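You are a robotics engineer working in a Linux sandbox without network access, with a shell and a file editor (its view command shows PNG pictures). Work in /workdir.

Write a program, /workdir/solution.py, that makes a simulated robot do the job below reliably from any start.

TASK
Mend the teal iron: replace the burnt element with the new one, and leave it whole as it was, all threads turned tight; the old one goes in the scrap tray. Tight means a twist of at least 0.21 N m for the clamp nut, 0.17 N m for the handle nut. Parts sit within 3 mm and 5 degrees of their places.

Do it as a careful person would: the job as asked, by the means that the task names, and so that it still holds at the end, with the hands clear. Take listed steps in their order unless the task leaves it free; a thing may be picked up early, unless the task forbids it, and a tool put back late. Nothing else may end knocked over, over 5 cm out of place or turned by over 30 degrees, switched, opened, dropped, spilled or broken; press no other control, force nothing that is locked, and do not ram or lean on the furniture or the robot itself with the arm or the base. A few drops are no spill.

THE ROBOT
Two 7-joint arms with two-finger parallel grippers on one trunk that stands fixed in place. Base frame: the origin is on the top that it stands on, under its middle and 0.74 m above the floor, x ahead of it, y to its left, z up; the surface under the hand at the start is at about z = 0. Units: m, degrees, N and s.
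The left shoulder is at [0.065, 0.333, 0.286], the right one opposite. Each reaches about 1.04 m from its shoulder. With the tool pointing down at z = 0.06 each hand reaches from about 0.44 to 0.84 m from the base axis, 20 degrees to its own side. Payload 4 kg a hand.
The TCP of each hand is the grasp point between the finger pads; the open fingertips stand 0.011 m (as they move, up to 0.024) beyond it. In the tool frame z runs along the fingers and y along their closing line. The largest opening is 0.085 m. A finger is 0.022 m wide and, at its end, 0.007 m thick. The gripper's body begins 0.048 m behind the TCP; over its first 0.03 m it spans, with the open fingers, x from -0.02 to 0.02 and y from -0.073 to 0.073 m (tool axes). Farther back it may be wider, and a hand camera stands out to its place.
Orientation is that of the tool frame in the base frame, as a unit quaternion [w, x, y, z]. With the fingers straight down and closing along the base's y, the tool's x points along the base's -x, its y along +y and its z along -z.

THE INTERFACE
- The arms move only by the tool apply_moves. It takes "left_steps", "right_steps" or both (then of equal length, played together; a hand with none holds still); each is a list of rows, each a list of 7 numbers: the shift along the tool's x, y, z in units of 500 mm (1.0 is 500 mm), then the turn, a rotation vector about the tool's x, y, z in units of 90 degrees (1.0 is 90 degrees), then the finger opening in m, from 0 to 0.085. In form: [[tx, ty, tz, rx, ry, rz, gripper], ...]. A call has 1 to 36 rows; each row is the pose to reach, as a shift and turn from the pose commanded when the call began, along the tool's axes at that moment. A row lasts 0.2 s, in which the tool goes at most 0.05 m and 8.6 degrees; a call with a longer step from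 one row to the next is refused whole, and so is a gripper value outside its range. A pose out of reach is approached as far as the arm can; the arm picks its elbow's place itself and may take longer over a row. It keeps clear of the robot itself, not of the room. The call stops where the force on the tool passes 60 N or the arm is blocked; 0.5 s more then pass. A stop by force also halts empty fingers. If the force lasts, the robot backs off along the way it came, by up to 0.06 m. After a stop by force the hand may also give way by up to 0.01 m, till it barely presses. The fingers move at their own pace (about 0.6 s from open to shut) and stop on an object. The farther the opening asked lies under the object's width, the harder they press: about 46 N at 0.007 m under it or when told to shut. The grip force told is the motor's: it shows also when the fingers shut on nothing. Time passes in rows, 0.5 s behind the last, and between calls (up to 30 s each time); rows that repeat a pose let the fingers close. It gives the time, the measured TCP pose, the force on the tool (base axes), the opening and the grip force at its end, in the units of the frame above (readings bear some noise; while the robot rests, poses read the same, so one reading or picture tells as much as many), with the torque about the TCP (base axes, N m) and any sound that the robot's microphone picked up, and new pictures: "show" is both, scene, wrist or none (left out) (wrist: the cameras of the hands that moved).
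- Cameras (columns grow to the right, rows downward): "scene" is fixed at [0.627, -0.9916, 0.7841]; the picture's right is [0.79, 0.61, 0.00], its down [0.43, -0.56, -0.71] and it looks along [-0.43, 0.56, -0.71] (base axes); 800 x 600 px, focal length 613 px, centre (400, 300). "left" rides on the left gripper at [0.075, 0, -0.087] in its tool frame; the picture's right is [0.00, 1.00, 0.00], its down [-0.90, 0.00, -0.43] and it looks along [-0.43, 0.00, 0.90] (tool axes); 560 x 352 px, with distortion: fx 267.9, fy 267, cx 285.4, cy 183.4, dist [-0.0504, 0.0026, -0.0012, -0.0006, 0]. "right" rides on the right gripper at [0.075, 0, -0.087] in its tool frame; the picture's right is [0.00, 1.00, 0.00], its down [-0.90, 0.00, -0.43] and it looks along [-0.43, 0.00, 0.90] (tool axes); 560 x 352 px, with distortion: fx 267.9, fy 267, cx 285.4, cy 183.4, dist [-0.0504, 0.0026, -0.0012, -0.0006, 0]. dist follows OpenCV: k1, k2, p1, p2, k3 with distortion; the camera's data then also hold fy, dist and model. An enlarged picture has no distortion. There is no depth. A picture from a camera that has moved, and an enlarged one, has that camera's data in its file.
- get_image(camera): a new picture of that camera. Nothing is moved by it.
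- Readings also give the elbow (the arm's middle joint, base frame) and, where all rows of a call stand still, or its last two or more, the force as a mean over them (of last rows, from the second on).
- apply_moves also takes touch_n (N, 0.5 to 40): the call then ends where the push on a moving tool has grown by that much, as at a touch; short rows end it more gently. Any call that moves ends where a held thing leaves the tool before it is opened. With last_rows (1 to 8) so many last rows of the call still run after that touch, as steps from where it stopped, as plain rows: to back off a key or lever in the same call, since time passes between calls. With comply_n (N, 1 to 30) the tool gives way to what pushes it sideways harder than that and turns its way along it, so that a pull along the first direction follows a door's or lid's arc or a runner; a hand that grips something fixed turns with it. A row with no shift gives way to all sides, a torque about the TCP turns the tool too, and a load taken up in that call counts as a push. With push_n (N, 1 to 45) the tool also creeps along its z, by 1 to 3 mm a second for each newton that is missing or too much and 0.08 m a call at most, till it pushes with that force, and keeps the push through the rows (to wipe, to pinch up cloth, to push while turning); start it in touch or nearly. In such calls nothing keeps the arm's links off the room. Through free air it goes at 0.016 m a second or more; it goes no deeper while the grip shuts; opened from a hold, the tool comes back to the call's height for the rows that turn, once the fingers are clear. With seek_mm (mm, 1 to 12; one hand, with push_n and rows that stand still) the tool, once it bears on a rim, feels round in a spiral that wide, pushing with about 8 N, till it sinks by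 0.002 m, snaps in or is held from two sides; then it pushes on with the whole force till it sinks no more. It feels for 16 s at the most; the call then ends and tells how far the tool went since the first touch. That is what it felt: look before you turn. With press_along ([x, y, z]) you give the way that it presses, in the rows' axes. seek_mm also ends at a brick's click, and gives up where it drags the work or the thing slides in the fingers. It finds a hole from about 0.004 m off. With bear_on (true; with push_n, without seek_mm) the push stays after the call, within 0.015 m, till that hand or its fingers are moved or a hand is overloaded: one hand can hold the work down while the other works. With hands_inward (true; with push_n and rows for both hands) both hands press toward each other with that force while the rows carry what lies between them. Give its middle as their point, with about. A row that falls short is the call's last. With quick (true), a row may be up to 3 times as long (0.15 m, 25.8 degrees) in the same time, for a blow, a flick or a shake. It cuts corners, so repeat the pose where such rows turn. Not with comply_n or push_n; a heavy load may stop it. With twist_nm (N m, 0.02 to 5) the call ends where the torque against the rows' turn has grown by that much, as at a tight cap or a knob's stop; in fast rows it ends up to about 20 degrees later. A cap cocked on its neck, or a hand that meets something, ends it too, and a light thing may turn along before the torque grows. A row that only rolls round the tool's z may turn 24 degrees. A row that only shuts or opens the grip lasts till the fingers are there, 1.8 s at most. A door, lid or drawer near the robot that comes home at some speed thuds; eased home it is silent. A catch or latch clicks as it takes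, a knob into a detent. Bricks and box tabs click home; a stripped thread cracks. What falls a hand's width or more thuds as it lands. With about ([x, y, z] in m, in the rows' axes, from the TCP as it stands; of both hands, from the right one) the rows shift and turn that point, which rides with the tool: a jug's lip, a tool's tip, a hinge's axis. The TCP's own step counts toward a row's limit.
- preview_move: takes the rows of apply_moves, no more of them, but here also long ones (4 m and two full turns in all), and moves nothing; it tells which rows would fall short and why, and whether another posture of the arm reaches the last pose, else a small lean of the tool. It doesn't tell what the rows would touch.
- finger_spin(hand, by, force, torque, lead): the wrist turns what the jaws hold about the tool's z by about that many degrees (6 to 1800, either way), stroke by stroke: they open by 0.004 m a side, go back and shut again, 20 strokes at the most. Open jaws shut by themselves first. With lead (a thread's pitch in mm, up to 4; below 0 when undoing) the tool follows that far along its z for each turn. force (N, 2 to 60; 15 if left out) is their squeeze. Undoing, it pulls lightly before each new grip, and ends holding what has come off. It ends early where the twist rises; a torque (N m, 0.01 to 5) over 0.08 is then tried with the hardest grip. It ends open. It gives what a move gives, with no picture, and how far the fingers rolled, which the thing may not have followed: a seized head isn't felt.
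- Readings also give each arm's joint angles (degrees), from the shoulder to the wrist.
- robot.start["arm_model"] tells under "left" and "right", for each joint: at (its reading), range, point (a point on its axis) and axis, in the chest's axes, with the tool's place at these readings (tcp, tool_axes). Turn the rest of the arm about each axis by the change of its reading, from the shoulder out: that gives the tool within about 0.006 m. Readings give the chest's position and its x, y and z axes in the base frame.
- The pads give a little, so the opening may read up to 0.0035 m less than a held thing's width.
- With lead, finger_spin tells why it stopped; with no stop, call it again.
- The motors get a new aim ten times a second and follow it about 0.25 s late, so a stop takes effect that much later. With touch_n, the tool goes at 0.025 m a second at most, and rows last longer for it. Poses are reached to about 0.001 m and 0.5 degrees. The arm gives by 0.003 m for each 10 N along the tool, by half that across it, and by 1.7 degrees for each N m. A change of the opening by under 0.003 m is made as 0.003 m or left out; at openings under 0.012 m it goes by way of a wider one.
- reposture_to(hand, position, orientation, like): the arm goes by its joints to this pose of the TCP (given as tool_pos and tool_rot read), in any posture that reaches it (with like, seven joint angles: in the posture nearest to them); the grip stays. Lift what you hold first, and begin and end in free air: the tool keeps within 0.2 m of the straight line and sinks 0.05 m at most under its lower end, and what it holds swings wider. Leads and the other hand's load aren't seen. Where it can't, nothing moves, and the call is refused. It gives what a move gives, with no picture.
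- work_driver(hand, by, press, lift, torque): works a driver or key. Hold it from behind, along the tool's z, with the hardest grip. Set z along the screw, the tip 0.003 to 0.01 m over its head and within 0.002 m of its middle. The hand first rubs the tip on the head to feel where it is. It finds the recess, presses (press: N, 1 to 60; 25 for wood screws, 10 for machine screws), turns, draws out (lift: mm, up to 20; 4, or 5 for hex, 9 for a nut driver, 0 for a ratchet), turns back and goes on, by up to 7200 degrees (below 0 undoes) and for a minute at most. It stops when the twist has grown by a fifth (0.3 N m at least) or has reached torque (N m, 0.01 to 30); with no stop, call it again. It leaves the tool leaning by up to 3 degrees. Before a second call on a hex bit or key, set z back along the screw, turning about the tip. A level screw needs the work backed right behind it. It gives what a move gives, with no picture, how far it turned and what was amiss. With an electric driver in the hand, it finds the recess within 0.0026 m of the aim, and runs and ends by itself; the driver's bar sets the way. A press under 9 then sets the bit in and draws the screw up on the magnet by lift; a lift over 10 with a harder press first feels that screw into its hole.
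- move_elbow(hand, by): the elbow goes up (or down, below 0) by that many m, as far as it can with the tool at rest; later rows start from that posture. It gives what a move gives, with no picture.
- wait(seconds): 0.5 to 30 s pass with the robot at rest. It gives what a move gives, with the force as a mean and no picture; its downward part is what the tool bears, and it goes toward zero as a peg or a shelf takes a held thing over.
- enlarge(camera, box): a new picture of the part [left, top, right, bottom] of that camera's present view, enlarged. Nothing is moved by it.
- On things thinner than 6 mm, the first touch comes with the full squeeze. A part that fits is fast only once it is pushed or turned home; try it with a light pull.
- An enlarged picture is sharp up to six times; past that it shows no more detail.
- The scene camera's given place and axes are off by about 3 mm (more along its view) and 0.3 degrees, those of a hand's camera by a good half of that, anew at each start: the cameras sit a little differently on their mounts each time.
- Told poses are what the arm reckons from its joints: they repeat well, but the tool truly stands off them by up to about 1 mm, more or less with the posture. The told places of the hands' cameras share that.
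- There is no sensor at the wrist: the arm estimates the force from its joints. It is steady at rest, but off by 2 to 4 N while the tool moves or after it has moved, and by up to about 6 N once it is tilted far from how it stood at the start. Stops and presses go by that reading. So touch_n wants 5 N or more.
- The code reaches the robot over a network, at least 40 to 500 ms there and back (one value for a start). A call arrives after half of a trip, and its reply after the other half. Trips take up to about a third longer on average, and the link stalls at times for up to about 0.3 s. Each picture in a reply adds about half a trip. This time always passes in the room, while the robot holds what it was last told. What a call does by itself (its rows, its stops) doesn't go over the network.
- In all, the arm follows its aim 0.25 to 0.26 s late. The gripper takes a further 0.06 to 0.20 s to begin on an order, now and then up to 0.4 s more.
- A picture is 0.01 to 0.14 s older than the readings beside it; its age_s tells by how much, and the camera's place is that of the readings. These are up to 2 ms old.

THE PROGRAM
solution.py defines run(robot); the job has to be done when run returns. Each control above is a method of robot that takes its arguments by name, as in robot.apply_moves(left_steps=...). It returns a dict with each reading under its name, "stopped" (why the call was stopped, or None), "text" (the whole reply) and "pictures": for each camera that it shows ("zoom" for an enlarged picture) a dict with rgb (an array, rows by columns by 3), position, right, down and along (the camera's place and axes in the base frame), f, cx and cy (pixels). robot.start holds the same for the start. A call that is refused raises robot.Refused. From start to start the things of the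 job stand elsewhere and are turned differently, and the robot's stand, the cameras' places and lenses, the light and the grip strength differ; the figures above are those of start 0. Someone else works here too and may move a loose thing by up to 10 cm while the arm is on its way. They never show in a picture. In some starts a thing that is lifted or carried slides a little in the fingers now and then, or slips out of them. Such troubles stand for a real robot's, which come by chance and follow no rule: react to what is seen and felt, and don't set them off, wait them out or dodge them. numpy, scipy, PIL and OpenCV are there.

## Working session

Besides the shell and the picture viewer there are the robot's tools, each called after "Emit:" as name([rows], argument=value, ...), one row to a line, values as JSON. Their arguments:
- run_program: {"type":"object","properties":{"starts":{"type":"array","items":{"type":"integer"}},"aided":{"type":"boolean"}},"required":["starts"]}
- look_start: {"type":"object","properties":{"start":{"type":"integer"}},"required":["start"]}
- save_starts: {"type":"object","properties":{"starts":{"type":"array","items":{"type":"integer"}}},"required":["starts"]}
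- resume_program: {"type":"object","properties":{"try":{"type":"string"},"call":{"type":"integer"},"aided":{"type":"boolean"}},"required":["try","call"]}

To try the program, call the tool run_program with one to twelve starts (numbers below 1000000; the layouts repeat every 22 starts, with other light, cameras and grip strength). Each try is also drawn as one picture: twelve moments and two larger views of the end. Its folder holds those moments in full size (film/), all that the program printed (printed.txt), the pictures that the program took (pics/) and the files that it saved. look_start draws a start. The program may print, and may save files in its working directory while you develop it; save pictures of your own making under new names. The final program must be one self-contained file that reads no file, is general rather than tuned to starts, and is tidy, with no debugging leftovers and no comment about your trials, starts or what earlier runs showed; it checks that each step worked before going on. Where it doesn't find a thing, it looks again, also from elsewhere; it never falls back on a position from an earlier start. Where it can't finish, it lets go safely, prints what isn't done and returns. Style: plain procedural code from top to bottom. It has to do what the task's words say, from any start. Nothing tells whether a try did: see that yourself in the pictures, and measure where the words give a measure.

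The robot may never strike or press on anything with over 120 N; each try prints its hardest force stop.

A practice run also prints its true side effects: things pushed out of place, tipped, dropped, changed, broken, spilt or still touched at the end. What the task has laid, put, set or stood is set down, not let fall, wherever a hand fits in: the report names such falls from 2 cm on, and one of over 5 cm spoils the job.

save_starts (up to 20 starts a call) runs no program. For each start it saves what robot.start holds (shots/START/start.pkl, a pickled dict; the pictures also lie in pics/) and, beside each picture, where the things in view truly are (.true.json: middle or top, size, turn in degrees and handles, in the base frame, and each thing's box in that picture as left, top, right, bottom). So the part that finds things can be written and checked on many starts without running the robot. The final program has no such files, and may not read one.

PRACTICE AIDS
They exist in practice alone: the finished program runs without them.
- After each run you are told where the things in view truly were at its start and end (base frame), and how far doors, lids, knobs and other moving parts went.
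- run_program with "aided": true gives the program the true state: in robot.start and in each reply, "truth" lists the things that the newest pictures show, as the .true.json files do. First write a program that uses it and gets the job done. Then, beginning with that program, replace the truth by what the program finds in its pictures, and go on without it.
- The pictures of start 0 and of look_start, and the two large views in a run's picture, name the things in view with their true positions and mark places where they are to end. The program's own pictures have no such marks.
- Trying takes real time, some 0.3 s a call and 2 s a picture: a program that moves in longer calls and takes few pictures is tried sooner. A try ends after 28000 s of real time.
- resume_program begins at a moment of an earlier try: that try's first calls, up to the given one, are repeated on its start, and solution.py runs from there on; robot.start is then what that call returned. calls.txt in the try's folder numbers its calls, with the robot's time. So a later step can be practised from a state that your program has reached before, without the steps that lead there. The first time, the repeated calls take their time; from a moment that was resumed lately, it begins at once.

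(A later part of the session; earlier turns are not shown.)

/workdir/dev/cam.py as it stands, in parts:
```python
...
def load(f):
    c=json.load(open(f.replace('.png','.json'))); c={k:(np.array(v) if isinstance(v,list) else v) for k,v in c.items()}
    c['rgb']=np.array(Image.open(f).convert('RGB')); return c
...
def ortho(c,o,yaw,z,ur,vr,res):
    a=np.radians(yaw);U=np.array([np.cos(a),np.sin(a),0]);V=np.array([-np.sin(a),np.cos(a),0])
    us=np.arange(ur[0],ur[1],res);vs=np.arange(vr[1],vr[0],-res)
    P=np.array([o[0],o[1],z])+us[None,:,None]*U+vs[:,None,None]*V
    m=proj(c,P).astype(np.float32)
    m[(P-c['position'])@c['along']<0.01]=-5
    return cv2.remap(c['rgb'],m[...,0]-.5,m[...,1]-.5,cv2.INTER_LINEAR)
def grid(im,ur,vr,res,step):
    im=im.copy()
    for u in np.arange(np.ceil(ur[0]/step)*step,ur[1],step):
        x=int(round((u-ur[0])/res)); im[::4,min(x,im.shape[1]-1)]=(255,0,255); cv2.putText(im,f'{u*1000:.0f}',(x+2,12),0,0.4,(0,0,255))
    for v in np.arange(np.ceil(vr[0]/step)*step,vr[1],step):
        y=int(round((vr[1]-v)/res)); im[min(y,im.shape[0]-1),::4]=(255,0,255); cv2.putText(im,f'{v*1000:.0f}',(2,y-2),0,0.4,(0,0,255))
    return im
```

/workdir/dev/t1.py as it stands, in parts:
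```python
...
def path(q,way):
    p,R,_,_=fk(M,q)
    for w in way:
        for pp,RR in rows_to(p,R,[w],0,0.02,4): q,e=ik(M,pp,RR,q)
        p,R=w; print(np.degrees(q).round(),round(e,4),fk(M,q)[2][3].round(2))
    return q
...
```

View /workdir/pics/m.png

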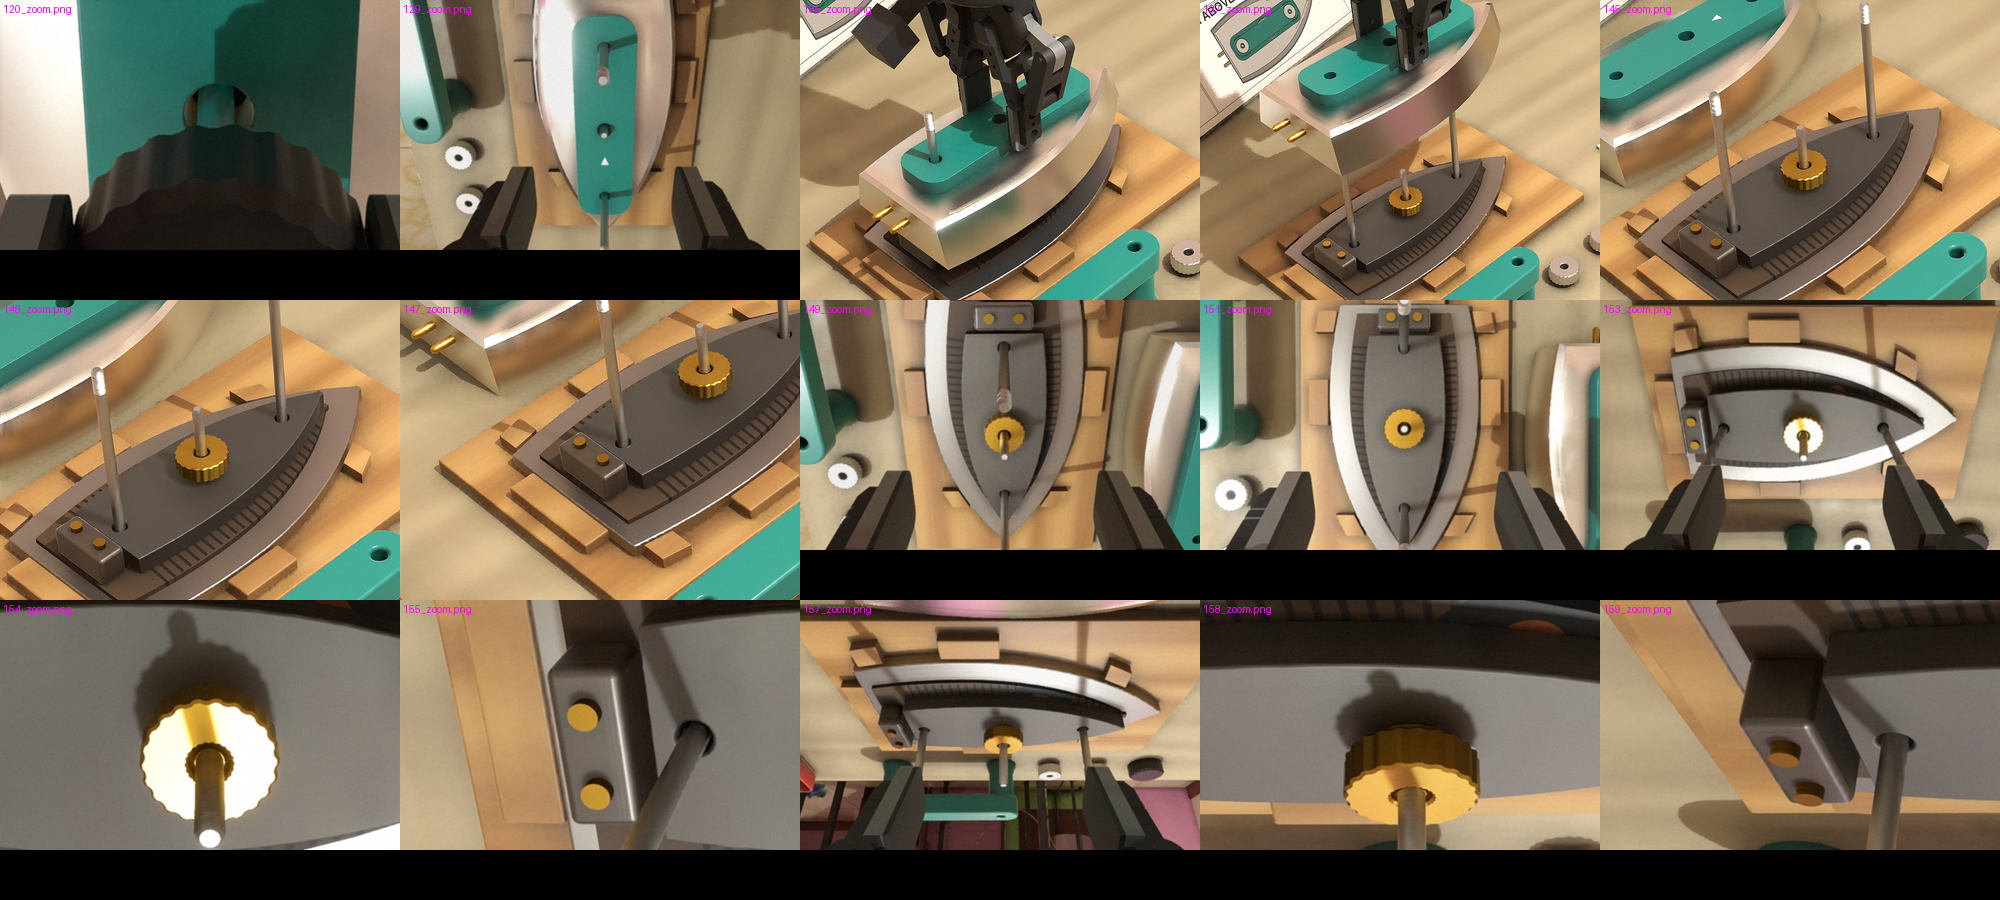

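```bash
cd /workdir; python3 - <<'E'
import sys; sys.path.insert(0,'dev')
from cam import *
o=(0.4896,-0.2777);ur,vr=(-0.13,0.135),(-0.07,0.07);res=0.00027
ims=[]
for f,z in (('012_start4/pics/153',0.016),('012_start4/pics/153',0.030),('012_start4/pics/151',0.019),('012_start4/pics/129',0.062)):
    c=load(f'runs/{f}_zoom.png'); ims.append(grid(ortho(c,o,135,z,ur,vr,res),ur,vr,res,0.02))
Image.fromarray(np.vstack([np.hstack(ims[:2]),np.hstack(ims[2:])])).save('pics/m.png')
E
```

```text
(no output)
```

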